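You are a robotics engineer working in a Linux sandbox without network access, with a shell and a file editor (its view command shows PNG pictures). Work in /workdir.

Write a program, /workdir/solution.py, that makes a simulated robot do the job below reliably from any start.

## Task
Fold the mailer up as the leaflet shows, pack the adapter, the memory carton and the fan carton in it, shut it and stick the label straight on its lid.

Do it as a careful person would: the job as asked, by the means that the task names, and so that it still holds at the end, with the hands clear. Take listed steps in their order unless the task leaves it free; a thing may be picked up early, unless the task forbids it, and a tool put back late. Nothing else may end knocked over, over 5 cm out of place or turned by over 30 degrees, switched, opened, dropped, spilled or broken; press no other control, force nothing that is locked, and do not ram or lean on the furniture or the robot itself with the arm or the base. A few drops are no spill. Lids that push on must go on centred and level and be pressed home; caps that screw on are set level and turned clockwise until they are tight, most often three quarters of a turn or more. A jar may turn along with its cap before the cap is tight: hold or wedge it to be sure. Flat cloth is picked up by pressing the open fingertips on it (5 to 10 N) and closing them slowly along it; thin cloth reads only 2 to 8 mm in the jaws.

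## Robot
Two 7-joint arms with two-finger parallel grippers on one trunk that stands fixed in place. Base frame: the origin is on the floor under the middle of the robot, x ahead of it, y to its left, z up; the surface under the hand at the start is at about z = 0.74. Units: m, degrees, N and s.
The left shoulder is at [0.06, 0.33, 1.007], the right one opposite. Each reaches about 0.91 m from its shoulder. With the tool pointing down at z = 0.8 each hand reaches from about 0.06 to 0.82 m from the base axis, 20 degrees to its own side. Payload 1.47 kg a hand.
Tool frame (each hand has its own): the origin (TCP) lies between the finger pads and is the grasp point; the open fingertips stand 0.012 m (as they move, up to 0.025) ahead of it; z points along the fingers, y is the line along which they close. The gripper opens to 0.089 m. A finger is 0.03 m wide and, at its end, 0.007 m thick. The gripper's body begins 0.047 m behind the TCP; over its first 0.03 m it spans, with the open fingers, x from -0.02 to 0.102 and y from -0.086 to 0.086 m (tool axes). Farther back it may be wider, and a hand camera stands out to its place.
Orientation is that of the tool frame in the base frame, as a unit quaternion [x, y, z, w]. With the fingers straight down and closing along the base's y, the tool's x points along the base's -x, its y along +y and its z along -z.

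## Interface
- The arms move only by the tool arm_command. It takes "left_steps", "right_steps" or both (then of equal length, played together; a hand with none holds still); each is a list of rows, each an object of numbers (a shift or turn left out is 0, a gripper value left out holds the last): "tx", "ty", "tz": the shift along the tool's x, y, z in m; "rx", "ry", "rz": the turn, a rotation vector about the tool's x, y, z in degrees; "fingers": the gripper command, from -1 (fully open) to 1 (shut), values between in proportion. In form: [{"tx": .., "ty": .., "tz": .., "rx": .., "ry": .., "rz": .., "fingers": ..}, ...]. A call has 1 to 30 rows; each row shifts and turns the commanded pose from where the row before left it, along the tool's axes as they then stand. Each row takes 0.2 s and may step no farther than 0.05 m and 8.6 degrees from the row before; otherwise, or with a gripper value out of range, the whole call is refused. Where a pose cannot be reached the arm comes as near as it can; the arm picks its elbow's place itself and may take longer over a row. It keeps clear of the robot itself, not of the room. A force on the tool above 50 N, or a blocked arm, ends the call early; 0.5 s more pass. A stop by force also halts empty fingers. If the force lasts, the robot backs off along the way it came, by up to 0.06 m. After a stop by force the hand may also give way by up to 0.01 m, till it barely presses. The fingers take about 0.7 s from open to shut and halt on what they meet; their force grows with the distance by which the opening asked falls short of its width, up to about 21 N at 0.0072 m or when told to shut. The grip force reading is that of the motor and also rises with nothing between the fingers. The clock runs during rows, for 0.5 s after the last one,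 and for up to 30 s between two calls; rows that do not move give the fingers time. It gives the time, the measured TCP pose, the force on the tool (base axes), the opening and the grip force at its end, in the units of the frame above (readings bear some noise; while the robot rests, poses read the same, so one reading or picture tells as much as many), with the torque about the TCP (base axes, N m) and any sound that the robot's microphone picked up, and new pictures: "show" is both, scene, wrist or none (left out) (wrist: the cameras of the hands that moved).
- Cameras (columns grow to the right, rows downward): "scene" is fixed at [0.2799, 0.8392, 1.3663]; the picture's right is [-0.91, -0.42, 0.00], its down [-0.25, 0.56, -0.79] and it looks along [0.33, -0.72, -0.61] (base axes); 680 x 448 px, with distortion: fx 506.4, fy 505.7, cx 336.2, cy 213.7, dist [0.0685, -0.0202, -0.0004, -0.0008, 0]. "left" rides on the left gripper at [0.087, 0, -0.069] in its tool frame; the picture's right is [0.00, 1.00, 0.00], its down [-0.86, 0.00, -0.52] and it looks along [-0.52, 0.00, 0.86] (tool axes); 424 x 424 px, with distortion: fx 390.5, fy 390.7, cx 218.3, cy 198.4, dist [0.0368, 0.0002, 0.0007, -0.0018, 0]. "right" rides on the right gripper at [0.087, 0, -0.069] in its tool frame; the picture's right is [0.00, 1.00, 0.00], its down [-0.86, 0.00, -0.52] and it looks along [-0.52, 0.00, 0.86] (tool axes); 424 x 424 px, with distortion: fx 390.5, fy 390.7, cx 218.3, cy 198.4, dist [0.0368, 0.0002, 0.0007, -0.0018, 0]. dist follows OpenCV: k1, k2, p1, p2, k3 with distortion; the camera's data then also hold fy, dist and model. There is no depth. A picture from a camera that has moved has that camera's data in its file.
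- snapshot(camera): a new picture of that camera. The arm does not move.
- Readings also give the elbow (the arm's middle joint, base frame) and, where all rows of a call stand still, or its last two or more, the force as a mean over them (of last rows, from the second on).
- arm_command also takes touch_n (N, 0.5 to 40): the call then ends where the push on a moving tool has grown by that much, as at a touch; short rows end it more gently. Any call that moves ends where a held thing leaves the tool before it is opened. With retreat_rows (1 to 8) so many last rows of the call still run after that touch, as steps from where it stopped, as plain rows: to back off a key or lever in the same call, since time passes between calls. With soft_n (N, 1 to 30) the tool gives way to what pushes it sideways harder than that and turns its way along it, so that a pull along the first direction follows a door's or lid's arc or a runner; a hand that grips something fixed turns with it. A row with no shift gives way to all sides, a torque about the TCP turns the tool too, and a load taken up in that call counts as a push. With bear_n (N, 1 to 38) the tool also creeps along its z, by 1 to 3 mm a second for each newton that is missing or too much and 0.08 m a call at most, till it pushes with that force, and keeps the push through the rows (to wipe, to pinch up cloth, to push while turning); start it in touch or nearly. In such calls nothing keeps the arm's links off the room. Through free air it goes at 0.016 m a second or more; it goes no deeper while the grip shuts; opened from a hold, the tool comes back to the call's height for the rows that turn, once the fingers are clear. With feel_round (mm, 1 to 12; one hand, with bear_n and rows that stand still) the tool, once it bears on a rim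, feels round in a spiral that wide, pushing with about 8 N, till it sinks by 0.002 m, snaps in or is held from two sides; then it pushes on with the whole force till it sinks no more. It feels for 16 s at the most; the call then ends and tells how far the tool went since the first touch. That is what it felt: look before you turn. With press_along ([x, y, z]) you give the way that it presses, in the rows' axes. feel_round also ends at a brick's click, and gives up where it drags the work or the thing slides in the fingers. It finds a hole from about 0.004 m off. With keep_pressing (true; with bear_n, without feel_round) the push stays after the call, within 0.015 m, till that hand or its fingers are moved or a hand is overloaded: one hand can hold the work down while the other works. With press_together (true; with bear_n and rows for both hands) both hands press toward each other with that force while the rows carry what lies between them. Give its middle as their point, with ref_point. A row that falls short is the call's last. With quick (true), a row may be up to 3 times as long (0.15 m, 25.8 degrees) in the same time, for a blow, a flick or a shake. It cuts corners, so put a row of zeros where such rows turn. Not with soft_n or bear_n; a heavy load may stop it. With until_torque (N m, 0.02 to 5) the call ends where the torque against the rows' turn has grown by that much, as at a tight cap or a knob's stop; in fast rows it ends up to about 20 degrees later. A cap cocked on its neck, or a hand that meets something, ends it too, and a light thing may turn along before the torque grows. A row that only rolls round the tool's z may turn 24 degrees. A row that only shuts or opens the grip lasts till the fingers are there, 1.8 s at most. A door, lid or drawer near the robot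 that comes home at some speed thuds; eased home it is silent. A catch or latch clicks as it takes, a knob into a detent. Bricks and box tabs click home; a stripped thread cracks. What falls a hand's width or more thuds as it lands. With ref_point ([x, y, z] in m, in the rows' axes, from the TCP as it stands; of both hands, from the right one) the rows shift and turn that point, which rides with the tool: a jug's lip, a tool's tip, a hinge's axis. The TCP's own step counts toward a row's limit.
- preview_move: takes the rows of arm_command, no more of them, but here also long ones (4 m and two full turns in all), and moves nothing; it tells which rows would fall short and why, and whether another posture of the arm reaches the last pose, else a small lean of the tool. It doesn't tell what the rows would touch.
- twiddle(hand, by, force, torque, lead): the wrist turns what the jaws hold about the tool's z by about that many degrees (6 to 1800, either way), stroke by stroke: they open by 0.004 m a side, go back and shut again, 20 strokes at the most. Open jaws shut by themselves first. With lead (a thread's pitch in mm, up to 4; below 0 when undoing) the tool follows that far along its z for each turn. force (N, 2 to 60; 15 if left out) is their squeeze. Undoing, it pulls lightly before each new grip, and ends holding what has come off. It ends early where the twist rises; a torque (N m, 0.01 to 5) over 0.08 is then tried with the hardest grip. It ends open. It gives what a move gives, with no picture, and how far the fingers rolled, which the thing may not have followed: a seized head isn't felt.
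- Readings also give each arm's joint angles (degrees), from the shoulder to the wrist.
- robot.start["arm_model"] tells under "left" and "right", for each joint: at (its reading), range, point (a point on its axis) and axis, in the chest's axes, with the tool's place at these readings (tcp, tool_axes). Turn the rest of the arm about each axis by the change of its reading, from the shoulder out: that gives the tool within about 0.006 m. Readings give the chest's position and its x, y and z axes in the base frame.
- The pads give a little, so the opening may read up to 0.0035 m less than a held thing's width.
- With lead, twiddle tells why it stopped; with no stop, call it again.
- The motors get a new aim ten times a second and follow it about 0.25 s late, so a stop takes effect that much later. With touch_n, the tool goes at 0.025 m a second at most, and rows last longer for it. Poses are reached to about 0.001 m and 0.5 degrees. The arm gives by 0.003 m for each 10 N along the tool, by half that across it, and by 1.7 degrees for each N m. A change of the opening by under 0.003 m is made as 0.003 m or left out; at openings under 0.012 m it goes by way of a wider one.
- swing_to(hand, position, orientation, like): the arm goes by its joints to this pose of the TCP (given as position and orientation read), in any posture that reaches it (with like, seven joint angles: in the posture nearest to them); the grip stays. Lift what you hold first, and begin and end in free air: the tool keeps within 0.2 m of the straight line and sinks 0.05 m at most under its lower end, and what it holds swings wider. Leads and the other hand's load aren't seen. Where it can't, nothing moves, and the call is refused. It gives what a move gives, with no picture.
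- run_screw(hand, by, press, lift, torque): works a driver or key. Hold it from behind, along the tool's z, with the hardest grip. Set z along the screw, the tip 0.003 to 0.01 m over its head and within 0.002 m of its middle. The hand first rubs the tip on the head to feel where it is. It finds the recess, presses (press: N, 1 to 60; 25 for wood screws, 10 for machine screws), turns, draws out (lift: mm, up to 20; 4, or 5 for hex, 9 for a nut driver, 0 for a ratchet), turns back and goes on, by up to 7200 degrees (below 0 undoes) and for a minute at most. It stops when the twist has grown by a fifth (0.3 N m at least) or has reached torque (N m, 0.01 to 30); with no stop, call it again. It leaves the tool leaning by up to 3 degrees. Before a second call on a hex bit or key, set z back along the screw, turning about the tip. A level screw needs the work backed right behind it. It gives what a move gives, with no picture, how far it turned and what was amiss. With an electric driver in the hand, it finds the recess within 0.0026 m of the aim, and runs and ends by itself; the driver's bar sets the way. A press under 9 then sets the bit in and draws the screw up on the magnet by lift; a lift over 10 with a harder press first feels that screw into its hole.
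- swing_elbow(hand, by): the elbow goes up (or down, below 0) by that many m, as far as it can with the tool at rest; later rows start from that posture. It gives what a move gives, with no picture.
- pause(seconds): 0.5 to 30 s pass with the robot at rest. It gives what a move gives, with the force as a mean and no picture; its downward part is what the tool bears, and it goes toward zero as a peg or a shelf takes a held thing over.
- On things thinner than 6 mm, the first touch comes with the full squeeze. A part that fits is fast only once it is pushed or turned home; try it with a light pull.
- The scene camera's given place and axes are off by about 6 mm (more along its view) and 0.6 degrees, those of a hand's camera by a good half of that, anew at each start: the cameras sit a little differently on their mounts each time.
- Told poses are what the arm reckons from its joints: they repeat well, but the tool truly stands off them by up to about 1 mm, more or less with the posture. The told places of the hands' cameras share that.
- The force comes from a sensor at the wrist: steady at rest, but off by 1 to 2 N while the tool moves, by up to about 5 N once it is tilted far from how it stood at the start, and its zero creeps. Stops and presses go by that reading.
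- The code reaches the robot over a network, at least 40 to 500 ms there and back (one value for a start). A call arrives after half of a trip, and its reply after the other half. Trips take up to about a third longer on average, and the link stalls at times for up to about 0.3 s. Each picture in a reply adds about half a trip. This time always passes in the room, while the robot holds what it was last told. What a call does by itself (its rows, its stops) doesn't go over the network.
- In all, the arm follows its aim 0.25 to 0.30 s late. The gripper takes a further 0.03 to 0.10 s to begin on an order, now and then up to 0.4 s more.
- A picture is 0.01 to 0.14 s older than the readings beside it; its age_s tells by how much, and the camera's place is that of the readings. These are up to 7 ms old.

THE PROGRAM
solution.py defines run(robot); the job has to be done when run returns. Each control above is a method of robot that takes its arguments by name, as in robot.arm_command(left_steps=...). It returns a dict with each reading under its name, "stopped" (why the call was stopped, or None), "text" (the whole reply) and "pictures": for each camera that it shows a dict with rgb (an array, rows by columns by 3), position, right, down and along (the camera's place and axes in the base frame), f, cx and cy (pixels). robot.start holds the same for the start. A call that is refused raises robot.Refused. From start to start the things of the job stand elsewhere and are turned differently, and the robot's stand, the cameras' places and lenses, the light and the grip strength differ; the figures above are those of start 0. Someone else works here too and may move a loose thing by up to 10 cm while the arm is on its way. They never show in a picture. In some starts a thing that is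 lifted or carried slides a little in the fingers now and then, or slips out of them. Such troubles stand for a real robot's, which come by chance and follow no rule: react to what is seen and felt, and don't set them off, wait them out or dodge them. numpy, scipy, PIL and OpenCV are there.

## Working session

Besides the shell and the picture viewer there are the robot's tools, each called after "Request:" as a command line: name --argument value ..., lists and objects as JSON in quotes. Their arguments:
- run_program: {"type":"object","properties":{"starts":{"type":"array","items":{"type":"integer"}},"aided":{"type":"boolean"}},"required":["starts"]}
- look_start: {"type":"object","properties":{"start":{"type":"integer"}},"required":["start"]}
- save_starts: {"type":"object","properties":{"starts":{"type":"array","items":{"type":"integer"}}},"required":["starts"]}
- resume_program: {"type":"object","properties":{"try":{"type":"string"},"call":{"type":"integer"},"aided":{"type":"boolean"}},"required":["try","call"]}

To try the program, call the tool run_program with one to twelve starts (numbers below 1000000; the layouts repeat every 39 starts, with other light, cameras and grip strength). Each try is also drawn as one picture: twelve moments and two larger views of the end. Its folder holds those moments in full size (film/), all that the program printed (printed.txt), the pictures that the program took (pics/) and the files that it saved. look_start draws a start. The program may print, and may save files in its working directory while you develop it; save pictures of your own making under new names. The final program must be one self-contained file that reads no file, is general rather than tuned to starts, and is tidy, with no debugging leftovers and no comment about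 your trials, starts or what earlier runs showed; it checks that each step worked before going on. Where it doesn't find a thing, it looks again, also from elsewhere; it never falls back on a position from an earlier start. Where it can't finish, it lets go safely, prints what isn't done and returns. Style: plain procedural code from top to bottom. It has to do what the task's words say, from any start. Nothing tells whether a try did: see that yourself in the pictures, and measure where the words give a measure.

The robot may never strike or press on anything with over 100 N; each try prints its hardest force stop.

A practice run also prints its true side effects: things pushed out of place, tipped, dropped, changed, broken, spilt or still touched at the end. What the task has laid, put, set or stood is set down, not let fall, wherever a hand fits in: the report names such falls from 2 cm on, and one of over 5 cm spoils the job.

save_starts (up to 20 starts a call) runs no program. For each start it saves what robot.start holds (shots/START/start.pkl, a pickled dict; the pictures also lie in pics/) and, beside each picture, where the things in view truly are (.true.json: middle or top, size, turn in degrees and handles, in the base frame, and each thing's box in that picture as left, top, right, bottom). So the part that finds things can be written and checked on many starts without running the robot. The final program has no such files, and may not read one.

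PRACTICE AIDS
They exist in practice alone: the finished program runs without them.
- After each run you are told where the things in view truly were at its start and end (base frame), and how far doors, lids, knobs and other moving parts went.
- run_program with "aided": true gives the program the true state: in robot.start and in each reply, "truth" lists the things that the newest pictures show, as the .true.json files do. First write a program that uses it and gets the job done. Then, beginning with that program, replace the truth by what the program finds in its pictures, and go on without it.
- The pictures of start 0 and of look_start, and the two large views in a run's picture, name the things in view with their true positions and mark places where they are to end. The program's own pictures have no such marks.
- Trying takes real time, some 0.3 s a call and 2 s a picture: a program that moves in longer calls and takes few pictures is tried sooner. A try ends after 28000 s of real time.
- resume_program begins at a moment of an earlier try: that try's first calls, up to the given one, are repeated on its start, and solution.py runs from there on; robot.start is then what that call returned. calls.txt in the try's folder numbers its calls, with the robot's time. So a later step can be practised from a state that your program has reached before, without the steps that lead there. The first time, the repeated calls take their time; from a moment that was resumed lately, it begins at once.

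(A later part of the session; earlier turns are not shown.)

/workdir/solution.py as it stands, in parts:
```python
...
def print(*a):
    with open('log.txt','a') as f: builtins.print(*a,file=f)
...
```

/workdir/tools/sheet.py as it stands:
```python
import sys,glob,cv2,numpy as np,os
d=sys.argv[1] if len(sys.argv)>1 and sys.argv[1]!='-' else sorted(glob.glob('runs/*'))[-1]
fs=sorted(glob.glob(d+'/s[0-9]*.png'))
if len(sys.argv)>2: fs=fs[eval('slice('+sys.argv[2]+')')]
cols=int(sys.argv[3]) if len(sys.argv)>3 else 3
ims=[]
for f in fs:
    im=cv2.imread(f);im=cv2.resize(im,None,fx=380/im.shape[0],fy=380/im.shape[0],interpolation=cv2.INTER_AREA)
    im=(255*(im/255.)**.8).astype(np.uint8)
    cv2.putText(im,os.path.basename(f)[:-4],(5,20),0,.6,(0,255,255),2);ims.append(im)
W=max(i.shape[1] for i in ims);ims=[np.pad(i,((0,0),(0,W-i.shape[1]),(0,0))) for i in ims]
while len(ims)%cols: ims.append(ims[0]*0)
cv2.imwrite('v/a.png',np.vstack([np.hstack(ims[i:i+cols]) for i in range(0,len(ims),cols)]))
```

```bash
cd /workdir; cat $(ls -d runs/* | tail -1)/log.txt | tr -s ' ' | cut -c1-700 | tail -n +15; python3 tools/sheet.py - 8,18,1 3
```

```text
 ANG BW=38.2 FW=5.4 L=4.0 [ 0.8 16.1 45. ] -80.0 42
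 r [ 40.5 -27. 123.7] F [ 1.2 -0.5 -2.6] w 49.9 
grip r [ 39.8 -28.1 124.6] F [-1.3 -1.4 -1. ] w 2.9 
 ANG BW=48.8 FW=2.4 L=4.1 [ 1.2 24.2 53. ] -80.0 53
clock: 24.2
left_position: [0.5194, 0.1894, 0.7578]
left_orientation: [0.995, 0.09, -0.041, -0.001]
left_contact_force: [-4.5, 1.9, 19.7]
left_still pressing with: 20
left_torque: [0.43, -0.15, 0.14]
left_width: 0.0835
left_grasp_force: 10.3
left_joint angles: [2.1, 25.4, 14.4, 121.7, -7.3, 38.4, 31.6]
left_elbow: [0.231, 0.3099, 1.2498]
right_position: [0.4123, 0.1102, 0.8993]
right_orientation: [0.749, -0.627, 0.145, -0.16]
right_contact_force: [-2.4, -1.1, 0.1]
right_torque: [-0.43, -0.05, -0.05]
right_width: 0.0031
right_grasp_force: 24.8
right_joint angles: [-11.0, 64.0, 93.1, 113.4, -89.
 r [ 41. -5.8 137.4] F [ 0.7 -2.6 0.1] w 3.1 
 80 ANG BW=59.6 L=3.4 [ 1.8 33.2 58. ] -80.0 63
 l [-19. 101.3 -3.8] F [0.2 0.1 2.5] w 79.9 stopped in row 1 (left hand): the held thing left the tool; the comman 
 l [-20.4 104.9 53.5] err [-0.4 -0.3 -1.9] F [-0.1 -0.1 -0.2] w 79.9 
 l [-200.1 100. 148.5] err [-0.1 -0. -1.5] F [ 0.1 -0.2 0.2] w 79.9 
 ANG BW=50.2 [ 0.9 39.4 61. ] -80.0 57
clock: 29.4
left_position: [0.4871, 0.368, 0.9125]
left_orientation: [0.995, 0.09, -0.044, 0.004]
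left_contact_force: [-0.1, -0.2, 0.2]
left_torque: [0.04, -0.03, 0.0]
left_width: 0.0799
left_grasp_force: 0.1
left_joint angles: [-12.8, -0.3, 7.5, 125.7, 0.5, 59.7, 4.7]
left_elbow: [0.111, 0.334, 1.3001]
right_position: [0.4123, 0.1106, 0.8994]
right_orientation: [0.748, -0.627, 0.145, -0.162]
right_contact_force: [-0.2, -0.7, -0.6]
right_torque: [0.09, -0.19, 0.01]
right_width: 0.0029
right_grasp_force: 25.1
right_joint angles: [-11.0, 63.8, 93.1, 113.6, -90.0, 84.6, -175.5]
right_elbow: [0.32
 r [ 40.6 -5.7 137.5] F [ 0.7 -0.3 -0.6] w 2.9 
 ANG BW=50.2 [ 0.9 39.4 61. ] -80.0 57
 r [ 40.5 -77.2 28.3] F [0.6 0.6 0.8] w 3.1 
 r [ 40.6 -74.6 30.3] F [0.6 0.8 0.7] w 3.1 
 r [ 40.1 -73.1 31.1] F [0.4 0.6 0.8] w 2.9 
 r [ 40.3 -69.5 32.8] F [0.3 0.6 0.8] w 2.9 
 r [ 40. -67.4 32.9] F [1.2 0.8 1.1] w 2.9 
 r [ 40.2 -64.6 33.7] F [ 0.3 -0.2 1. ] w 2.9 
clock: 35.7
left_position: [0.4871, 0.3678, 0.9125]
left_orientation: [0.995, 0.09, -0.044, 0.004]
left_contact_force: [-0.1, 0.1, -0.1]
left_torque: [-0.01, -0.02, 0.01]
left_width: 0.0799
left_grasp_force: 0.1
left_joint angles: [-12.8, -0.3, 7.5, 125.7, 0.5, 59.7, 4.7]
left_elbow: [0.111, 0.334, 1.3001]
right_position: [0.3614, 0.1021, 0.7972]
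right_orientation: [0.764, -0.641, 0.049, -0.056]
right_contact_force: [-0.6, -0.3, 1.2]
right_torque: [-0.07, -0.23, -0.01]
right_width: 0.0029
right_grasp_force: 25.6
right_joint angles: [-9.9, 81.5, 90.4, 114.4, -90.6, 87.7, -175.3]
right_elbow: [0
 r [ 39.9 -63.9 33.3] F [ 0.2 -0.6 1.2] w 2.9 
clock: 36.6
left_position: [0.4872, 0.3678, 0.9125]
left_orientation: [0.995, 0.09, -0.044, 0.004]
left_contact_force: [-0.1, -0.2, -0.1]
left_torque: [0.03, -0.02, 0.01]
left_width: 0.0799
left_grasp_force: 0.0
left_joint angles: [-12.8, -0.3, 7.5, 125.7, 0.5, 59.7, 4.7]
left_elbow: [0.111, 0.334, 1.3001]
right_position: [0.3616, 0.102, 0.7971]
right_orientation: [0.763, -0.642, 0.048, -0.056]
right_contact_force: [0.2, 0.3, 1.3]
right_torque: [-0.02, -0.22, 0.1]
right_width: 0.0029
right_grasp_force: 25.1
right_joint angles: [-10.0, 79.1, 89.0, 114.4, -89.0, 85.4, -175.2]
right_elbow: [0.352
 r [ 40. -63.8 33.2] F [-0.3 0.2 1.3] w 2.9 
clock: 37.4
left_position: [0.4872, 0.3678, 0.9125]
left_orientation: [0.995, 0.09, -0.044, 0.004]
left_contact_force: [-0.1, 0.0, -0.1]
left_torque: [0.01, -0.02, 0.01]
left_width: 0.0799
left_grasp_force: 0.1
left_joint angles: [-12.8, -0.3, 7.5, 125.7, 0.5, 59.7, 4.7]
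left_elbow: [0.111, 0.334, 1.3001]
right_position: [0.3617, 0.1021, 0.7973]
right_orientation: [0.762, -0.643, 0.048, -0.057]
right_contact_force: [-0.1, 0.2, 1.0]
right_torque: [0.0, -0.21, 0.09]
right_width: 0.0031
right_grasp_force: 25.2
right_joint angles: [-10.0, 79.1, 89.1, 114.4, -88.9, 85.4, -175.1]
right_elbow: [0.352
 r [ 39.8 -63.6 33.4] F [-0.2 -0.1 1. ] w 3.1 
clock: 38.2
left_position: [0.4872, 0.3678, 0.9125]
left_orientation: [0.995, 0.089, -0.044, 0.004]
left_contact_force: [0.0, 0.1, 0.0]
left_torque: [-0.01, -0.01, 0.01]
left_width: 0.0799
left_grasp_force: 0.1
left_joint angles: [-12.8, -0.3, 7.5, 125.7, 0.5, 59.7, 4.7]
left_elbow: [0.111, 0.334, 1.3001]
right_position: [0.3626, 0.1011, 0.7984]
right_orientation: [0.757, -0.65, 0.041, -0.045]
right_contact_force: [0.0, 0.0, 1.2]
right_torque: [-0.08, -0.19, 0.01]
right_width: 0.0029
right_grasp_force: 25.3
right_joint angles: [-9.5, 89.5, 95.1, 113.3, -94.5, 95.2, -175.3]
right_elbow: [0.358,
 r [ 41.1 -63.6 34.4] F [0. 0. 1.2] w 2.9 
 r [ 40.2 -64.5 32.1] F [ 0.6 -0.4 1. ] w 2.9 
 r [ 40.4 -70.5 31. ] F [-0. -0.1 0.4] w 2.9 
 r [ 40.1 -74.7 28.7] F [ 0.6 0.4 -0.4] w 2.9 
 r [ 39.9 -79.3 25.5] F [ 0.6 0.3 -0.8] w 2.9 
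 ANG BW=23.1 FW=50.1 [-0.2 -1. 3. ] -80.0 1
grip r [ 39.8 -79.8 25.3] F [ 0.4 -0.1 -1. ] w 40.1 
 r [ 40.4 -118.3 71.3] F [ 0.9 0. -1.2] w 40.1 
 ANG FW=43.6 [-0.2 -1. 1. ] -79.0 0
clock: 44.7
left_position: [0.4872, 0.3678, 0.9125]
left_orientation: [0.995, 0.09, -0.044, 0.004]
left_contact_force: [0.0, -0.1, 0.1]
left_torque: [0.02, -0.01, 0.01]
left_width: 0.0799
left_grasp_force: 0.0
left_joint angles: [-12.8, -0.3, 7.5, 125.7, 0.5, 59.7, 4.7]
left_elbow: [0.111, 0.334, 1.3001]
right_position: [0.2963, 0.09, 0.8299]
right_orientation: [0.719, -0.606, 0.217, -0.261]
right_contact_force: [0.2, -0.9, -1.2]
right_torque: [0.12, -0.09, 0.07]
right_width: 0.0401
right_grasp_force: 0.1
right_joint angles: [-5.5, 78.0, 92.9, 137.2, -114.0, 103.6, -150.5]
right_elbow: [0.3501, -0.3049, 1.07]
right joints allow a turn about the tool's z of: [340.0, -30.0]
chest position: [0.0, 0.0, 1.0071]
chest axes: [[1.0, 0.0, 0.0], [0.0, 1.0, 0.0], [0.0, 0.0, 1.0]]
 l [-190.1 -0.2 98.6] err [-0.1 -0.2 -1.4] F [ 0.3 -0.4 0. ] w 79.9 
 l [-166.5 0.3 49. ] F [ 0.4 -0.3 0.2] w 79.9 
 l [-150.2 0.5 2.7] err [ 0.2 0.5 -1.4] F [-0.1 -0.1 0.1] w 79.9 
 l [-149.4 -0.6 -0.2] F [ 0. -0.5 0.4] w 79.9 stopped in row 1 (left hand): the force on the tool changed by as much 
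hold l [-148.5 1. -3.5] err [ 0.4 1. -3.5] ang 1.1 F [-5.1 -5.5 24.5] w 85.2 
clock: 54.5
left_position: [0.3915, 0.3066, 0.7594]
left_orientation: [0.629, 0.761, -0.107, 0.12]
left_contact_force: [-6.6, 4.0, 24.6]
left_still pressing with: 25
left_torque: [0.21, 0.62, -0.16]
left_width: 0.0852
left_grasp_force: 13.9
left_joint angles: [-9.9, 2.7, 8.8, 155.8, 44.9, 25.8, 58.4]
left_elbow: [0.126, 0.333, 1.297]
right_position: [0.3536, 0.0491, 0.9388]
right_orientation: [0.761, -0.639, 0.07, -0.087]
right_contact_force: [0.1, -0.2, -0.4]
right_torque: [0.03, 0.0, 0.0]
right_width: 0.0
right_grasp_force: 22.2
right_joint angles: [-14.2, 87.7, 115.4, 120.5, -88.1, 111.7, -
 r [ 89.3 -79.6 175.2] F [ 0.2 0.1 -0.4] 
clock: 55.3
left_position: [0.3915, 0.3066, 0.7594]
left_orientation: [0.629, 0.761, -0.107, 0.12]
left_contact_force: [-6.2, 4.0, 24.7]
left_still pressing with: 25
left_torque: [0.24, 0.65, -0.17]
left_width: 0.0852
left_grasp_force: 13.9
left_joint angles: [-9.9, 2.7, 8.8, 155.8, 44.9, 25.8, 58.4]
left_elbow: [0.126, 0.333, 1.297]
right_position: [0.3552, 0.0489, 0.938]
right_orientation: [0.761, -0.639, 0.07, -0.087]
right_contact_force: [0.0, -0.2, -0.2]
right_torque: [0.03, -0.01, 0.0]
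right_width: 0.0
right_grasp_force: 23.0
right_joint angles: [-13.8, 88.6, 115.7, 120.3, -88.8, 112.6, 
 r [ 89.8 -78.1 174.4] F [ 0.2 -0. -0.2] 
clock: 56.1
left_position: [0.3915, 0.3066, 0.7594]
left_orientation: [0.629, 0.761, -0.107, 0.12]
left_contact_force: [-6.5, 4.0, 24.7]
left_still pressing with: 25
left_torque: [0.23, 0.62, -0.14]
left_width: 0.0852
left_grasp_force: 13.3
left_joint angles: [-9.9, 2.8, 8.8, 155.8, 44.9, 25.8, 58.4]
left_elbow: [0.126, 0.333, 1.297]
right_position: [0.3567, 0.0481, 0.937]
right_orientation: [0.758, -0.642, 0.071, -0.087]
right_contact_force: [-0.1, -0.3, -0.1]
right_torque: [0.04, -0.02, 0.01]
right_width: 0.0
right_grasp_force: 22.6
right_joint angles: [-14.0, 88.6, 115.5, 120.4, -88.9, 112.
 r [ 90.9 -76.8 173.4] F [ 0.3 -0.2 -0.1] 
 ANG BW=22.9 FW=43.6 [0.2 1. 2. ] -79.0 0
clock: 57.0
left_position: [0.3915, 0.3066, 0.7594]
left_orientation: [0.629, 0.761, -0.107, 0.12]
left_contact_force: [-6.0, 4.0, 24.5]
left_still pressing with: 25
left_torque: [0.23, 0.67, -0.17]
left_width: 0.0852
left_grasp_force: 13.8
left_joint angles: [-9.9, 2.7, 8.8, 155.8, 44.9, 25.8, 58.4]
left_elbow: [0.126, 0.333, 1.297]
right_position: [0.3575, 0.0485, 0.9362]
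right_orientation: [0.758, -0.642, 0.071, -0.087]
right_contact_force: [-0.2, -0.2, -0.1]
right_torque: [0.03, -0.03, 0.01]
right_width: 0.0
right_grasp_force: 22.9
right_joint angles: [-12.9, 91.0, 116.7, 120.3, -90.6, 114
 r [ 90.7 -75.9 172.6] F [ 0.2 -0.2 -0.1] 
 ANG BW=22.9 FW=43.6 [0.2 1. 2. ] -79.0 0
clock: 58.0
left_position: [0.3916, 0.3066, 0.7594]
left_orientation: [0.629, 0.761, -0.107, 0.12]
left_contact_force: [-6.5, 3.9, 24.9]
left_still pressing with: 25
left_torque: [0.23, 0.63, -0.16]
left_width: 0.0852
left_grasp_force: 13.8
left_joint angles: [-9.9, 2.8, 8.8, 155.8, 44.9, 25.8, 58.4]
left_elbow: [0.126, 0.333, 1.297]
right_position: [0.3576, 0.0483, 0.9358]
right_orientation: [0.758, -0.642, 0.071, -0.087]
right_contact_force: [0.1, -0.3, -0.1]
right_torque: [0.05, 0.0, 0.01]
right_width: 0.0
right_grasp_force: 22.6
right_joint angles: [-13.6, 89.7, 115.9, 120.3, -89.8, 113.5,
 r [ 90.9 -75.8 172.2] F [ 0.3 0. -0.1] 
 ANG BW=22.9 FW=43.6 [0.2 1. 2. ] -79.0 0
clock: 59.0
left_position: [0.3916, 0.3066, 0.7594]
left_orientation: [0.629, 0.761, -0.107, 0.12]
left_contact_force: [-6.2, 3.9, 24.5]
left_still pressing with: 25
left_torque: [0.24, 0.65, -0.15]
left_width: 0.0852
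left_grasp_force: 13.6
left_joint angles: [-9.9, 2.7, 8.8, 155.8, 44.9, 25.8, 58.4]
left_elbow: [0.126, 0.333, 1.297]
right_position: [0.3582, 0.049, 0.9353]
right_orientation: [0.758, -0.642, 0.071, -0.087]
right_contact_force: [0.1, -0.3, -0.3]
right_torque: [0.04, 0.0, 0.01]
right_width: 0.0
right_grasp_force: 22.6
right_joint angles: [-12.7, 91.4, 116.8, 120.2, -91.1, 115.2, 
 r [ 90.3 -75.1 171.7] F [ 0.3 0. -0.3] 
 ANG BW=22.9 FW=43.6 [0.2 1. 2. ] -79.0 0
clock: 59.9
left_position: [0.3916, 0.3065, 0.7594]
left_orientation: [0.629, 0.761, -0.107, 0.12]
left_contact_force: [-6.1, 3.6, 24.6]
left_still pressing with: 25
left_torque: [0.27, 0.67, -0.18]
left_width: 0.0852
left_grasp_force: 13.6
left_joint angles: [-9.9, 2.8, 8.8, 155.8, 44.9, 25.8, 58.4]
left_elbow: [0.126, 0.333, 1.297]
right_position: [0.3593, 0.0481, 0.9343]
right_orientation: [0.756, -0.646, 0.068, -0.081]
right_contact_force: [0.0, -0.2, -0.1]
right_torque: [0.04, 0.0, 0.01]
right_width: 0.0
right_grasp_force: 22.3
right_joint angles: [-13.7, 89.1, 115.4, 119.7, -89.0, 113.0,
 r [ 91.5 -74.5 170.6] F [ 0.2 -0. -0.1] 
 140 ANG BW=22.9 FW=43.6 [0.2 1. 2. ] -79.0 0
clock: 60.9
left_position: [0.3916, 0.3065, 0.7594]
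left_orientation: [0.629, 0.761, -0.107, 0.12]
left_contact_force: [-6.1, 3.8, 24.6]
left_still pressing with: 25
left_torque: [0.25, 0.67, -0.16]
left_width: 0.0852
left_grasp_force: 13.9
left_joint angles: [-9.9, 2.8, 8.8, 155.8, 44.9, 25.8, 58.4]
left_elbow: [0.126, 0.333, 1.297]
right_position: [0.3596, 0.0476, 0.9338]
right_orientation: [0.756, -0.646, 0.068, -0.081]
right_contact_force: [-0.1, -0.1, -0.3]
right_torque: [0.03, -0.03, 0.01]
right_width: 0.0
right_grasp_force: 22.7
right_joint angles: [-12.9, 91.4, 116.6, 119.8, -90.6, 115
 r [ 92.1 -74.3 170.1] F [ 0.1 -0.1 -0.3] 
 back ANG BW=22.9 FW=43.6 [0.2 1. 2. ] -79.0 0
clock: 61.8
left_position: [0.3916, 0.3065, 0.7594]
left_orientation: [0.629, 0.761, -0.107, 0.12]
left_contact_force: [-6.1, 3.6, 24.9]
left_still pressing with: 25
left_torque: [0.29, 0.68, -0.17]
left_width: 0.0852
left_grasp_force: 13.8
left_joint angles: [-9.9, 2.8, 8.8, 155.8, 44.9, 25.8, 58.4]
left_elbow: [0.126, 0.333, 1.297]
right_position: [0.3607, 0.0479, 0.9327]
right_orientation: [0.756, -0.646, 0.069, -0.081]
right_contact_force: [0.2, -0.2, -0.2]
right_torque: [0.03, 0.02, 0.01]
right_width: 0.0
right_grasp_force: 22.6
right_joint angles: [-14.0, 89.1, 115.1, 119.7, -89.1, 112.7
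 r [ 92. -73.1 169. ] F [ 0.2 0.2 -0.2] 
clock: 62.6
left_position: [0.3916, 0.3065, 0.7594]
left_orientation: [0.629, 0.761, -0.107, 0.12]
left_contact_force: [-6.6, 3.8, 25.0]
left_still pressing with: 25
left_torque: [0.26, 0.62, -0.13]
left_width: 0.0852
left_grasp_force: 14.1
left_joint angles: [-9.9, 2.7, 8.9, 155.8, 44.9, 25.8, 58.4]
left_elbow: [0.126, 0.333, 1.297]
right_position: [0.3618, 0.0476, 0.9321]
right_orientation: [0.756, -0.646, 0.067, -0.08]
right_contact_force: [0.3, -0.1, 0.1]
right_torque: [0.02, 0.02, 0.0]
right_width: 0.0
right_grasp_force: 23.0
right_joint angles: [-12.9, 91.8, 116.5, 119.6, -90.9, 115.1, -
 r [ 92.5 -72.2 168.4] F [0.2 0.3 0.1] 
 150 ANG BW=22.9 FW=43.6 [0.2 1. 2. ] -79.0 0
clock: 63.5
left_position: [0.3916, 0.3065, 0.7594]
left_orientation: [0.629, 0.761, -0.107, 0.12]
left_contact_force: [-6.4, 3.7, 24.9]
left_still pressing with: 25
left_torque: [0.27, 0.66, -0.14]
left_width: 0.0852
left_grasp_force: 14.6
left_joint angles: [-9.9, 2.8, 8.9, 155.8, 44.9, 25.8, 58.4]
left_elbow: [0.126, 0.333, 1.297]
right_position: [0.362, 0.0466, 0.9261]
right_orientation: [0.754, -0.65, 0.065, -0.075]
right_contact_force: [0.0, -0.1, -0.3]
right_torque: [0.01, -0.01, 0.0]
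right_width: 0.0
right_grasp_force: 22.4
right_joint angles: [-12.8, 92.8, 116.2, 119.6, -91.3, 115.6, 
 r [ 93.6 -72.5 162.4] F [ 0.1 -0. -0.3] 
 back ANG BW=22.9 FW=43.6 [0.2 1. 2. ] -79.0 0
clock: 64.5
left_position: [0.3916, 0.3065, 0.7594]
left_orientation: [0.628, 0.761, -0.107, 0.12]
left_contact_force: [-6.7, 4.0, 25.0]
left_still pressing with: 25
left_torque: [0.24, 0.62, -0.15]
left_width: 0.0852
left_grasp_force: 13.7
left_joint angles: [-9.9, 2.8, 8.9, 155.8, 44.9, 25.8, 58.4]
left_elbow: [0.126, 0.333, 1.297]
right_position: [0.3642, 0.0464, 0.9237]
right_orientation: [0.751, -0.653, 0.061, -0.073]
right_contact_force: [0.1, -0.1, -0.2]
right_torque: [0.01, 0.01, 0.0]
right_width: 0.0
right_grasp_force: 21.9
right_joint angles: [-15.6, 87.2, 112.8, 119.3, -87.4, 109.4,
 r [ 94.1 -70.5 159.9] F [ 0.1 0.1 -0.2] 
clock: 65.3
left_position: [0.3916, 0.3065, 0.7594]
left_orientation: [0.628, 0.761, -0.107, 0.12]
left_contact_force: [-6.2, 3.8, 24.5]
left_still pressing with: 25
left_torque: [0.25, 0.64, -0.13]
left_width: 0.0852
left_grasp_force: 13.9
left_joint angles: [-9.8, 2.8, 8.9, 155.8, 44.9, 25.8, 58.4]
left_elbow: [0.126, 0.333, 1.297]
right_position: [0.3657, 0.0455, 0.9236]
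right_orientation: [0.751, -0.653, 0.061, -0.07]
right_contact_force: [0.0, -0.1, 0.0]
right_torque: [0.01, 0.0, 0.0]
right_width: 0.0
right_grasp_force: 22.5
right_joint angles: [-13.8, 91.4, 115.1, 119.0, -90.0, 113.8, -1
 r [ 95.4 -69.3 159.8] F [ 0.1 -0. 0. ] 
 160 ANG BW=22.9 FW=43.6 [0.2 1. 2. ] -79.0 0
clock: 66.3
left_position: [0.3916, 0.3065, 0.7594]
left_orientation: [0.628, 0.761, -0.107, 0.12]
left_contact_force: [-6.2, 3.7, 24.9]
left_still pressing with: 25
left_torque: [0.24, 0.66, -0.14]
left_width: 0.0852
left_grasp_force: 13.3
left_joint angles: [-9.9, 2.8, 8.9, 155.8, 44.9, 25.8, 58.4]
left_elbow: [0.126, 0.333, 1.297]
right_position: [0.365, 0.0456, 0.9206]
right_orientation: [0.751, -0.653, 0.063, -0.069]
right_contact_force: [0.1, 0.1, -0.1]
right_torque: [-0.02, 0.0, 0.0]
right_width: 0.0
right_grasp_force: 22.5
right_joint angles: [-14.5, 90.2, 113.9, 119.3, -89.3, 112.3, -
 r [ 95.3 -70. 156.8] F [-0.1 0.1 -0.1] 
 back ANG BW=22.9 FW=43.6 [0.2 1. 2. ] -79.0 0
clock: 67.2
left_position: [0.3916, 0.3065, 0.7594]
left_orientation: [0.628, 0.761, -0.107, 0.12]
left_contact_force: [-6.0, 3.7, 24.4]
left_still pressing with: 25
left_torque: [0.22, 0.65, -0.12]
left_width: 0.0852
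left_grasp_force: 14.1
left_joint angles: [-9.9, 2.8, 8.9, 155.8, 44.9, 25.8, 58.4]
left_elbow: [0.126, 0.333, 1.297]
right_position: [0.3676, 0.0457, 0.9199]
right_orientation: [0.749, -0.657, 0.058, -0.068]
right_contact_force: [0.1, 0.0, -0.2]
right_torque: [0.0, 0.01, 0.0]
right_width: 0.0
right_grasp_force: 23.1
right_joint angles: [-12.7, 94.6, 116.3, 118.9, -92.3, 116.2, -
 r [ 95.5 -67.6 156.1] F [ 0. 0.1 -0.2] 
clock: 68.0
left_position: [0.3916, 0.3065, 0.7594]
left_orientation: [0.628, 0.761, -0.107, 0.12]
left_contact_force: [-6.5, 3.8, 25.0]
left_still pressing with: 25
left_torque: [0.23, 0.62, -0.13]
left_width: 0.0852
left_grasp_force: 14.3
left_joint angles: [-9.9, 2.8, 8.9, 155.8, 44.9, 25.8, 58.4]
left_elbow: [0.126, 0.333, 1.297]
right_position: [0.3684, 0.0451, 0.919]
right_orientation: [0.749, -0.657, 0.059, -0.069]
right_contact_force: [0.0, -0.1, -0.1]
right_torque: [0.02, -0.01, 0.01]
right_width: 0.0
right_grasp_force: 22.2
right_joint angles: [-14.3, 91.3, 114.2, 118.9, -90.0, 112.9
 r [ 96.3 -66.9 155.2] F [ 0.1 -0. -0.1] 
 168 ANG BW=22.9 FW=43.6 [0.2 1. 2. ] -79.0 0
clock: 69.0
left_position: [0.3916, 0.3065, 0.7594]
left_orientation: [0.628, 0.761, -0.107, 0.12]
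left_contact_force: [-6.4, 3.8, 24.5]
left_still pressing with: 25
left_torque: [0.23, 0.62, -0.12]
left_width: 0.0852
left_grasp_force: 13.7
left_joint angles: [-9.9, 2.8, 8.9, 155.8, 44.9, 25.8, 58.4]
left_elbow: [0.126, 0.333, 1.297]
right_position: [0.3692, 0.0444, 0.9141]
right_orientation: [0.749, -0.657, 0.057, -0.064]
right_contact_force: [0.1, -0.2, 0.1]
right_torque: [0.02, 0.01, 0.01]
right_width: 0.0
right_grasp_force: 22.1
right_joint angles: [-15.6, 89.0, 112.3, 118.8, -88.2, 110.2,
 r [ 97.2 -66.5 150.3] F [0.2 0.1 0.1] 
 back ANG BW=22.9 FW=43.6 [0.2 1. 2. ] -79.0 0
clock: 69.9
left_position: [0.3916, 0.3065, 0.7594]
left_orientation: [0.628, 0.761, -0.107, 0.12]
left_contact_force: [-6.2, 3.7, 24.7]
left_still pressing with: 25
left_torque: [0.26, 0.66, -0.14]
left_width: 0.0852
left_grasp_force: 13.4
left_joint angles: [-9.8, 2.8, 8.9, 155.8, 45.0, 25.8, 58.4]
left_elbow: [0.126, 0.333, 1.297]
right_position: [0.369, 0.0445, 0.9143]
right_orientation: [0.749, -0.657, 0.057, -0.064]
right_contact_force: [0.0, -0.2, 0.0]
right_torque: [0.03, 0.0, 0.0]
right_width: 0.0
right_grasp_force: 22.6
right_joint angles: [-15.2, 90.1, 112.9, 118.8, -88.9, 111.2, -1
 r [ 97.1 -66.6 150.5] F [ 0.2 -0. 0. ] 
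clock: 70.7
left_position: [0.3916, 0.3065, 0.7594]
left_orientation: [0.628, 0.761, -0.107, 0.12]
left_contact_force: [-6.2, 3.9, 24.5]
left_still pressing with: 25
left_torque: [0.23, 0.64, -0.09]
left_width: 0.0852
left_grasp_force: 13.9
left_joint angles: [-9.8, 2.8, 8.9, 155.8, 45.0, 25.8, 58.4]
left_elbow: [0.126, 0.333, 1.297]
right_position: [0.3695, 0.0445, 0.9133]
right_orientation: [0.746, -0.66, 0.057, -0.062]
right_contact_force: [0.1, 0.0, -0.1]
right_torque: [0.0, 0.01, 0.0]
right_width: 0.0
right_grasp_force: 22.6
right_joint angles: [-13.7, 93.2, 114.5, 118.6, -91.1, 114.4, -1
 r [ 97.2 -66.2 149.4] F [ 0. 0.1 -0.1] 
 wait ANG BW=22.9 FW=43.6 [0.2 1. 2. ] -79.0 0
 wait ANG BW=22.9 FW=43.6 [0.4 2. 2. ] -79.0 0
 wait ANG BW=22.9 FW=43.6 [1.4 1.8 2. ] -79.0 0
```

```bash
cd /workdir; mkdir -p src; cat > src/a_motion.py <<'E'
import cv2
import numpy as np
from scipy.spatial.transform import Rotation

X, Y, Z = np.eye(3)
HAND = {-1: 'left', 1: 'right'}
TIP = 24.2                                  # shut fingertips ahead of the TCP, mm
LINKS = np.array([[0, 0, 0], [0, 0, 293], [52.5, 0, 0], [-77.5, 0, 342.5], [0, 0, 0], [-76, 0, 97], [0, 0, 149.8 + TIP]])
LOW = np.radians([-175, -116, -175, -3, -175, -95, -175])
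HIGH = np.radians([175, 118, 175, 181, 175, 178, 175])

state = {}


class Trouble(Exception):
    """A step did not work."""


def vec(*a):
    return np.array(a, float)


def unit(v):
    return np.asarray(v, float) / np.linalg.norm(v)


def cos(a):
    return np.cos(np.radians(a))


def sin(a):
    return np.sin(np.radians(a))


def rot(axis, degrees):
    return cv2.Rodrigues(unit(axis) * np.radians(degrees))[0]


def rotvec(R):
    return Rotation.from_matrix(R).as_rotvec()


def ori(z, x):
    """Tool axes with the fingers along z and the camera as near x as can be."""
    z = unit(z)
    x = unit(x - z * np.dot(x, z))
    return np.stack([x, np.cross(z, x), z], 1)


def span(a, b, step):
    """Even steps from a (left out) to b."""
    return np.linspace(a, b, max(1, int(np.ceil(abs(b - a) / step))) + 1)[1:]


def shortening(width):
    """How far the fingertips stand behind their shut place at this opening."""
    return 54.26 - np.sqrt(55 ** 2 - (width / 2 - 9) ** 2)


def to_base(t, R):
    origin, axes = state['frame']
    return origin + axes @ t, axes @ R


def to_work(p, R):
    origin, axes = state['frame']
    return (p - origin) @ axes, axes.T @ R


def measured(s):
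    R = Rotation.from_quat(state['reply'][HAND[s] + '_orientation']).as_matrix()
    return 1000 * np.array(state['reply'][HAND[s] + '_position']) + TIP * R[:, 2], R


def aim(s):
    return to_work(*state['aim'][s])


def tip(s):
    return to_work(*measured(s))[0]


def force(s):
    return np.array(state['reply'][HAND[s] + '_contact_force']) @ state['frame'][1]


def width(s):
    return 1000 * state['reply'][HAND[s] + '_width']


def joints(s):
    return np.radians(state['reply'][HAND[s] + '_joint angles'])


def forward(s, q):
    """Fingertip place, tool axes, Jacobian and joint places of an arm."""
    R, p, places, axes = np.eye(3), vec(60, -330 * s, 1007), [], []
    for j in range(7):
        places.append(p)
        c, n = np.cos(q[j]), np.sin(q[j])
        if j % 2:
            axes.append(R[:, 1])
            R = R @ np.array([[c, 0, n], [0, 1, 0], [-n, 0, c]])
        else:
            axes.append(s * R[:, 2])
            R = R @ np.array([[c, -s * n, 0], [s * n, c, 0], [0, 0, 1]])
        p = p + R @ LINKS[j]
    places, axes = np.array(places), np.array(axes)
    return p, R * [-1, -1, 1], np.vstack([np.cross(axes, p - places).T, 300 * axes.T]), places


def inverse(s, p1, R1, q, tries=40):
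    for _ in range(tries):
        p, R, J, _ = forward(s, q)
        e = np.r_[p1 - p, 300 * cv2.Rodrigues(R1 @ R.T)[0].ravel()]
        if e @ e < 1:
            return q
        d = J.T @ np.linalg.solve(J @ J.T + (10 + 0.3 * e @ e) * np.eye(6), e)
        q = np.clip(q + d * min(1, 0.4 / abs(d).max()), LOW + 0.05, HIGH - 0.05)
    return None


def between(a, b, k):
    return a[0] + (b[0] - a[0]) * k, a[1] @ cv2.Rodrigues(rotvec(a[1].T @ b[1]) * k)[0]


def steps_needed(a, b, step, turn):
    angle = np.degrees(np.linalg.norm(rotvec(a[1].T @ b[1])))
    return max(1, int(np.ceil(max(np.linalg.norm(b[0] - a[0]) / step, angle / turn) - 1e-6)))


def awkwardness(s, q):
    """Grows near joint limits, with a low elbow, a stretched or folded arm and a flipped wrist."""
    places = forward(s, q)[3]
    near = np.maximum(0, 0.6 - np.minimum(q - LOW, HIGH - q)) / 0.3
    return (near @ near + (max(0, 0.95 - q[3]) / 0.2) ** 2 + (1300 - places[3][2]) / 60
            + 2 * (q[5] < 0) + abs(q[2]) / 3 + max(0, 900 - places[5][2]) / 40)


def posture_for(s, way):
    """The joint angles at the first pose from which the arm follows the whole way best."""
    way = [to_base(*w[:2]) for w in way]
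    dense = [between(a, b, k) for a, b in zip(way, way[1:]) for k in span(0, 1, 1 / steps_needed(a, b, 90, 20))]
    bearing = s * np.degrees(np.arctan2(way[0][0][1] + 330 * s, way[0][0][0] - 60))
    best = (np.inf, None)
    for swivel, wrist, pitch in ((0, 0, 70), (-35, 0, 70), (35, 0, 70), (0, 70, 50), (0, -70, 50), (0, 120, -40), (0, -120, -40)):
        for roll in (-90, 90):
            q = first = inverse(s, *way[0], np.radians([bearing - swivel, 15, swivel, 110, wrist, pitch, roll]))
            worst = np.inf if q is None else awkwardness(s, q)
            for pose in dense:
                if worst >= best[0]:
                    break
                q = inverse(s, *pose, q, 12)
                worst = np.inf if q is None else max(worst, awkwardness(s, q))
            if worst < best[0]:
                best = (worst, first)
    return best


def row(a, b, opening):
    shift = a[1].T @ (b[0] - a[0] - TIP * (b[1][:, 2] - a[1][:, 2])) / 1000
    out = dict(zip(('tx', 'ty', 'tz', 'rx', 'ry', 'rz'), map(float, np.r_[shift, np.degrees(rotvec(a[1].T @ b[1]))])))
    if opening is not None:
        out['fingers'] = float(np.clip(1 - opening / 44.45, -1, 1))
    return out


def move(ways, step=35, turn=7, **options):
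    """Takes the hands through their ways, lists of (tip, axes[, opening]) in the work frame. Returns why it stopped."""
    poses = {s: [state['aim'][s]] for s in ways}
    rows = {s: [] for s in ways}
    for i in range(len(next(iter(ways.values())))):
        ends = {s: (poses[s][-1], to_base(*way[i][:2])) for s, way in ways.items()}
        for k in span(0, 1, 1 / max(steps_needed(*e, step, turn) for e in ends.values())):
            for s, way in ways.items():
                poses[s].append(between(*ends[s], k))
                rows[s].append(row(poses[s][-2], poses[s][-1], way[i][2] if len(way[i]) > 2 else None))
    for i in range(0, len(rows[s]), 30):
        reply = state['reply'] = state['robot'].arm_command(**{HAND[s] + '_steps': rows[s][i:i + 30] for s in ways}, **options)
        short = 'short' in reply['text']
        for s in ways:
            state['aim'][s] = measured(s) if reply['stopped'] or short else poses[s][min(i + 30, len(rows[s]))]
        trace(ways)
        if short:
            raise Trouble('an arm fell short of its aim')
        if reply['stopped']:
            return reply['stopped']
    return None


def path(s, way, **options):
    return move({s: way}, **options)


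def go(s, t, R=None, opening=None, **options):
    return move({s: [(t, aim(s)[1] if R is None else R, opening)]}, **options)


def grip(s, opening):
    state['reply'] = state['robot'].arm_command(**{HAND[s] + '_steps': [{'fingers': float(np.clip(1 - opening / 44.45, -1, 1))}]})
    trace([s])
    return width(s)


def swing(s, t, R, q):
    p, R = to_base(t, R)
    state['reply'] = state['robot'].swing_to(hand=HAND[s], position=((p - TIP * R[:, 2]) / 1000).tolist(),
                                             orientation=Rotation.from_matrix(R).as_quat().tolist(), like=np.degrees(q).tolist())
    state['aim'][s] = (p, R)


def hover(s):
    return vec(230 * s, -40, 300)


def park(s):
    go(s, aim(s)[0] * [1, 1, 0] + [0, 0, max(aim(s)[0][2], 200)], step=45)
    go(s, hover(s), step=45)


def enter(s, way, opening):
    """Brings a parked hand to the start of a way, in a posture that suits all of it."""
    cost, q = posture_for(s, [(hover(s), way[0][1])] + way)
    if q is None:
        raise Trouble('out of reach')
    log('enter', s, 'cost %.1f' % cost, np.degrees(q))
    swing(s, hover(s), way[0][1], q)
    go(s, way[0][0], opening=opening, step=45)


def pin(s, t, R, opening, push):
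    """Presses the card at t down with the fingertips and keeps pressing."""
    z = R[:, 2]
    t = t + z * shortening(opening)
    enter(s, [(t - 70 * z, R), (t, R)], opening)
    go(s, t - 8 * z)
    if not go(s, t + 15 * z, touch_n=4):
        raise Trouble('felt no card under the fingers')
    state['reply'] = state['robot'].arm_command(**{HAND[s] + '_steps': [{}] * 6}, bear_n=push, keep_pressing=True)
    state['aim'][s] = measured(s)


def withdraw(s, distance=70):
    t, R = aim(s)
    for _ in range(3):
        if not go(s, t - distance * R[:, 2]):
            return
E
cat > src/dbg.py <<'E'


np.set_printoptions(precision=1, suppress=True, linewidth=200)
DBG={'n':0,'v':0,'ang':{}}
def log(*a):
    with open('log.txt','a') as f: print(*a,file=f)
def trace(ways):
    r=state['reply']
    for s in ways:
        e=tip(s)-aim(s)[0];f=force(s)
        if DBG['v'] or abs(f).max()>6 or abs(e).max()>4 or r.get('sound'):
            log(HAND[s][0],tip(s).round(),*(('e',e) if abs(e).max()>1.5 else ()),'F',f,'w%.1f'%width(s),r.get('sound') or '')
    if r['stopped'] and 'changed by as much' not in r['stopped']: log('   STOP',r['stopped'][:200])
    if 'short' in r['text']: log('   SHORT',[l for l in r['text'].split('\n') if 'short' in l],[np.degrees(joints(s)) for s in ways])
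def truth(cams=('scene',),tag='',save=True):
    T={}
    for cam in cams:
        r=state['robot'].snapshot(camera=cam)
        for t in r.get('truth',[]): T[t['name']]=t
        if save:
            DBG['n']+=1;cv2.imwrite(f"s{DBG['n']:02d}_{tag}.png",r['pictures'][cam]['rgb'][...,::-1])
    o=[]
    for n,t in T.items():
        if 'now' in t:
            DBG['ang'][n[7:]]=t['now']
            if abs(t['now'])>=1.5:o.append(''.join(w[0] for w in n.split()[1:]).upper()+'=%.0f'%t['now'])
    m=T.get('mailer')
    log('  #',DBG['n'],tag,' '.join(sorted(o)),*((to_work(1000*np.array(m['centre']),np.eye(3))[0].round(),m['yaw'],m['tilt']) if m else ()),'t%.0f'%state['reply']['clock'])
    return T
def true_frame(T):
    m=T['mailer'];state['frame']=(vec(1000*m['centre'][0],1000*m['centre'][1],740),rot(Z,m['yaw']))
def init(robot):
    state.update(robot=robot,reply=robot.start,frame=(vec(0,0,740),np.eye(3)))
    state['aim']={s:measured(s) for s in HAND}
    T={t['name']:t for t in robot.start.get('truth',[])}
    if 'mailer' in T: true_frame(T)
    return T
E
cat > src/c_fold.py <<'E'


FRONT, BACK = vec(0, -59, 1.5), vec(0, 59, 1.5)


def fore(angle):
    """Direction of a panel that is hinged at its back and raised by this angle."""
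    return vec(0, -cos(angle), sin(angle))


def aft(angle):
    """Direction of a panel that is hinged at its front and raised by this angle."""
    return vec(0, cos(angle), sin(angle))


def crease_walls(s):
    """Lifts the base by the overhanging front wall to crease the back wall, then folds the front wall."""
    side = vec(45 * s, 0, 0)

    def tool(angle):
        return ori(-fore(angle), -s * X)

    def under(angle):
        edge = side + BACK + 180.5 * fore(angle)
        return edge - fore(55) * (14 + angle / 3 + shortening(50)) + 25 * fore(145), tool(55)

    def pinched(base, wall):
        return side + BACK + 118 * fore(base) + 30 * fore(wall), tool(wall)

    start = under(-0.5)[0]
    lead_in = [(start + [0, -20, 120], tool(55)), (start + [0, -20, 0], tool(55)), (start, tool(55))]
    lift = [under(a) for a in span(0, 46, 3)]
    over = [pinched(a, a) for a in span(55, 70, 5)]
    down = [pinched(a, max(a, 55)) for a in span(70, 0, 5)]
    fold = [pinched(0, a) for a in np.r_[span(55, 130, 5), span(130, 72, 7)]]
    pin(-s, vec(-25 * s, 98, 3), ori(vec(0, -0.1, -1), Y), 80, 20)
    enter(s, lead_in + lift[::5] + over + fold[::4], 50)
    path(s, lead_in[1:] + lift, step=20)
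    go(s, *pinched(55, 55))
    grip(s, 0)
    path(s, over)
    truth(tag='over')
    withdraw(-s)
    park(-s)
    path(s, down + fold)
    grip(s, 40)
    withdraw(s)
    park(s)


def overbend_back(s, rest, tops):
    R = ori(-Z, Y)

    def at(angle):
        if angle <= 90:
            return vec(125 * s, 14, -22) + BACK + 158 * aft(angle), R
        x, r = np.interp(angle, [90, 115, 135], [125, 90, 55]), np.interp(angle, [90, 125, 145], [136, 110, 46])
        return vec(x * s, 14, 0) + BACK + r * aft(angle) + 1.5 * aft(angle - 90), R

    behind = at(rest)[0] + [0, 20, 0]
    lead_in = [(behind + [60 * s, 0, 120], R), (behind + [0, 0, 60], R), (behind, R)]
    pin(-s, vec(-156 * s, 0, 3), ori(vec(s * sin(22), 0, -cos(22)), -s * X), 80, 25)
    enter(s, lead_in + [at(a) for a in (60, 90, 130, 165)], 0)
    path(s, lead_in[1:])
    DBG['v']=1
    a0=rest-5
    for a1 in (40,60,90,130):
        path(s, [at(a) for a in span(a0,a1,4)], step=15);truth(tag=str(a1));a0=a1
    for top in tops:
        path(s, [at(a) for a in span(130,top,4)], step=15);truth(tag=str(top))
        path(s, [at(a) for a in span(top,65,6)], step=25);truth(tag='rest',save=False)
        if top!=tops[-1]: path(s, [at(a) for a in span(65,130,6)], step=25)
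    DBG['v']=0
    go(s, aim(s)[0] + [100 * s, 0, 0])
    park(s)
E
cat > mk <<'E'
#!/bin/bash
# usage: ./mk run_file
cd /workdir; cat src/a_motion.py src/dbg.py $(ls src/[b-y]_*.py) $1 > solution.py; python3 -c "import ast;ast.parse(open('solution.py').read())"
E
chmod +x mk
cat > lg <<'E'
#!/bin/bash
d=$(ls -d /workdir/runs/* | tail -${2:-1} | head -1); cat $d/log.txt | tr -s ' ' | sed 's/\. / /g;s/\.\]/]/g;s/\[ /[/g' | cut -c1-260 | tail -${1:-60}
E
cat > r1.py <<'E'
def run(robot):
    init(robot);s=1
    try:
        for h in HAND: park(h)
        crease_walls(s)
        T=truth(tag='creased');true_frame(T)
        overbend_back(s,DBG['ang'].get('back wall',27),(150,158,166))
        truth(tag='end')
    except Trouble as e: log('TROUBLE',e)
E
./mk r1.py; cat > /tmp/t.py <<'E'
exec(open('solution.py').read())
import pickle,time
st=pickle.load(open('shots/6/start.pkl','rb'))
class Rb: start=st
init(Rb)
for s in HAND: print(forward(s,joints(s))[0],measured(s)[0],abs(forward(s,joints(s))[1]-measured(s)[1]).max())
state['frame']=(vec(421,153,740),rot(Z,-80))
t=time.time();print(posture_for(1,[(hover(1),ori(-fore(55),-X)),(vec(45,-120,0),ori(-fore(55),-X)),(vec(45,-50,30),ori(-fore(130),-X))]),time.time()-t)
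E
python3 /tmp/t.py
```

```text
[ 410.3  481.5 1062.3] [ 410.4  481.1 1062.1] 0.00020093957493759528
[461.9  29.9 984.8] [461.6  30.7 984.5] 0.0003760748452816083
(np.float64(3.059753720108543), array([ 1.5, -0.7, -0.6,  2.4, -0.9,  1. , -0.4])) 0.07475757598876953
```

Request:
run_program --starts '[6]' --aided true

```text
start 6: the program ran to its end; ended at 105 s after 61 calls; force stops 0; side effects: post box left inner is still touched; picture: runs/021_start6/film.png
truly, at the start (base frame, m): mailer middle [0.421, 0.153, 0.741], turned -80.0 degrees; adapter middle [0.408, 0.443, 0.758], turned 98.0 degrees; mailer inside top [0.425, 0.154, 0.743], turned -80.0 degrees; memory carton middle [0.483, 0.454, 0.754], turned 98.0 degrees; fan carton middle [0.564, 0.465, 0.755], turned 98.0 degrees; label middle [0.695, -0.173, 0.815], turned -103.0 degrees; mailer right outer wall middle [0.442, 0.03, 0.741], turned to -0.0 degrees (shut 90.0, open 0.0); mailer right wall top middle [0.448, -0.005, 0.741], turned to 0.0 degrees (shut 90.0, open 0.0); mailer right inner wall middle [0.453, -0.038, 0.741], turned to 0.0 degrees (shut 90.0, open 0.0); mailer right back ear middle [0.528, 0.054, 0.741], turned to 0.0 degrees (shut 90.0, open 0.0); mailer right front ear middle [0.352, 0.023, 0.741], turned to -0.0 degrees (shut 90.0, open 0.0); mailer back wall middle [0.51, 0.168, 0.741], turned to -0.0 degrees (shut 90.0, open 0.0); mailer right lid wing middle [0.616, 0.08, 0.741], turned to 0.0 degrees (shut 90.0, open 0.0); mailer front wall middle [0.332, 0.138, 0.741], turned to -0.0 degrees (shut 90.0, open 0.0); mailer lid middle [0.597, 0.183, 0.741], turned to -0.0 degrees (shut 90.0, open 0.0); grey work tray middle [0.489, 0.454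, 0.744], turned 98.0 degrees
truly, at the end (base frame, m): mailer middle [0.424, 0.15, 0.742], turned -80.0 degrees; adapter middle [0.408, 0.443, 0.758], turned 98.0 degrees; mailer inside top [0.428, 0.151, 0.743], turned -80.0 degrees; memory carton middle [0.483, 0.454, 0.754], turned 98.0 degrees; fan carton middle [0.564, 0.465, 0.755], turned 98.0 degrees; label middle [0.695, -0.173, 0.815], turned -103.0 degrees; mailer left wall top middle [0.396, 0.307, 0.741], turned to -0.3 degrees (shut 90.0, open 0.0); mailer left inner wall middle [0.39, 0.341, 0.741], turned to 0.4 degrees (shut 90.0, open 0.0); mailer left outer wall middle [0.402, 0.273, 0.742], turned to -0.0 degrees (shut 90.0, open 0.0); mailer left front ear middle [0.333, 0.252, 0.769], turned to 0.0 degrees (shut 90.0, open 0.0); mailer left back ear middle [0.489, 0.28, 0.753], turned to 0.0 degrees (shut 90.0, open 0.0); grey work tray middle [0.489, 0.454, 0.744], turned 98.0 degrees; mailer front wall middle [0.353, 0.137, 0.77], turned to 64.8 degrees (shut 90.0, open 0.0); mailer left lid wing middle [0.573, 0.284, 0.789], turned to 0.2 degrees (shut 90.0, open 0.0); mailer back wall middle [0.511, 0.166, 0.754], turned to 22.9 degrees (shut 90.0, open 0.0); mailer lid middle [0.591, 0.18, 0.788], turned to -0.2 degrees (shut 90.0, open 0.0)
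truly, parts that move: mailer right outer wall turns from 90 (shut) to 0 (open) degrees: -0 at the start, -0 to 0.2 on the way, 0.2 at the end; mailer right wall top turns from 90 (shut) to 0 (open) degrees: 0 at the start, 0 to 0 on the way, -0 at the end; mailer right inner wall turns from 90 (shut) to 0 (open) degrees: 0 at the start, 0 to 0 on the way, -0 at the end; mailer right back ear turns from 90 (shut) to 0 (open) degrees: 0 at the start, 0 to 0 on the way, 0 at the end; mailer right front ear turns from 90 (shut) to 0 (open) degrees: -0 at the start, -0 to -0 on the way, 0 at the end; mailer back wall turns from 90 (shut) to 0 (open) degrees: -0 at the start, -0 to 65.2 on the way, 22.9 at the end; mailer right lid wing turns from 90 (shut) to 0 (open) degrees: 0 at the start, 0 to 0.1 on the way, 0.1 at the end; mailer front wall turns from 90 (shut) to 0 (open) degrees: -0 at the start, -0 to 122.5 on the way, 64.8 at the end
```

```bash
cd /workdir; ./lg; python3 tools/sheet.py - 1,10,1 3
```

```text
enter -1 cost 0.8 [6.3 -33.3 -11 129.5 -5.3 89 7.8]
enter 1 cost 2.3 [84 -38.4 -32.7 139.8 -53.4 56.7 -23.2]
 # 1 over BW=65 FW=2 L=3 [2 39 60] -80.0 68 t29
 STOP stopped in row 2 (left hand): the held thing left the tool; the commanded pose is now the measured one
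 # 2 creased [2 1 2] -80.0 0 t51
enter -1 cost 0.4 [-27.2 -35.2 -0.4 134 20.7 88.2 70.5]
enter 1 cost 2.0 [32.9 -7.9 1.3 109.6 0.2 78.3 24.2]
r [125 194 80] F [-0 -0.1 0.1] w0.0 
 # 3 40 FW=65 [1 2 2] -80.0 0 t67
r [126 152 117] F [-0.1 -0.2 0.5] w0.0 
 # 4 60 FW=65 [1 2 2] -80.0 0 t69
r [125 73 138] F [-0.3 0.1 0.1] w0.0 
 # 5 90 [1 2 2] -80.0 0 t71
r [64 13 75] F [0.2 -0.1 0.5] w0.0 
 # 6 130 BW=23 FW=65 [1 2 2] -80.0 0 t74
r [55 34 26] F [-0 0.3 0.2] w0.0 
 # 7 150 BW=23 FW=65 [1 2 2] -80.0 0 t76
r [125 140 122] F [0 -0.3 0.2] w0.0 
 # 7 rest [1 2 2] -80.0 0 t80
r [64 14 75] F [-0.2 0.2 0.4] w0.0 
r [55 31 20] F [0.1 0.1 0.5] w0.0 
 # 8 158 BW=23 FW=65 [1 2 2] -80.0 0 t85
r [125 140 123] F [-0.3 0.2 0.2] w0.0 
 # 8 rest [1 2 2] -80.0 0 t89
r [63 14 74] F [-0.2 0 0.1] w0.0 
r [55 29 13] F [-0.2 0 0.4] w0.0 
 # 9 166 BW=23 FW=65 [1 2 2] -80.0 0 t94
r [125 140 123] F [-0.2 0 0.7] w0.0 
 # 9 rest [1 2 2] -80.0 0 t99
 # 10 end BW=23 FW=65 [1 2 2] -80.0 0 t105
```

```bash
cd /workdir; python3 - <<'E'
s=open('src/dbg.py').read()
s=s[:s.index('def init(robot)')]+'''class Count:
    def __init__(me,r): me.r=r;me.n=0;me.start=r.start;me.Refused=r.Refused if hasattr(r,'Refused') else Exception
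    def __getattr__(me,k):
        def f(**kw):
            out=getattr(me.r,k)(**kw);me.n+=1;return out
        return f
def mark(name): log('==',name,'after call',state['robot'].n,'t%.0f'%state['reply']['clock'])
def init(robot,n0=0):
    state.update(robot=Count(robot),reply=robot.start,frame=(vec(0,0,740),np.eye(3)))
    state['robot'].n=n0
    state['aim']={s:measured(s) for s in HAND}
    T={t['name']:t for t in robot.start.get('truth',[])}
    if 'mailer' in T: true_frame(T)
    return T
'''
open('src/dbg.py','w').write(s)
E
grep -n snapshot runs/021_start6/calls.txt | head -3
cat > r1.py <<'E'
def run(robot):
    init(robot,25);s=1
    try:
        T=truth(tag='creased');true_frame(T)
        overbend_back(s,23,(150,158,166))
        truth(tag='end')
    except Trouble as e: log('TROUBLE',e)
E
./mk r1.py
```

```text
16:16 29.5 s snapshot
27:27 50.8 s snapshot
37:37 66.9 s snapshot
```

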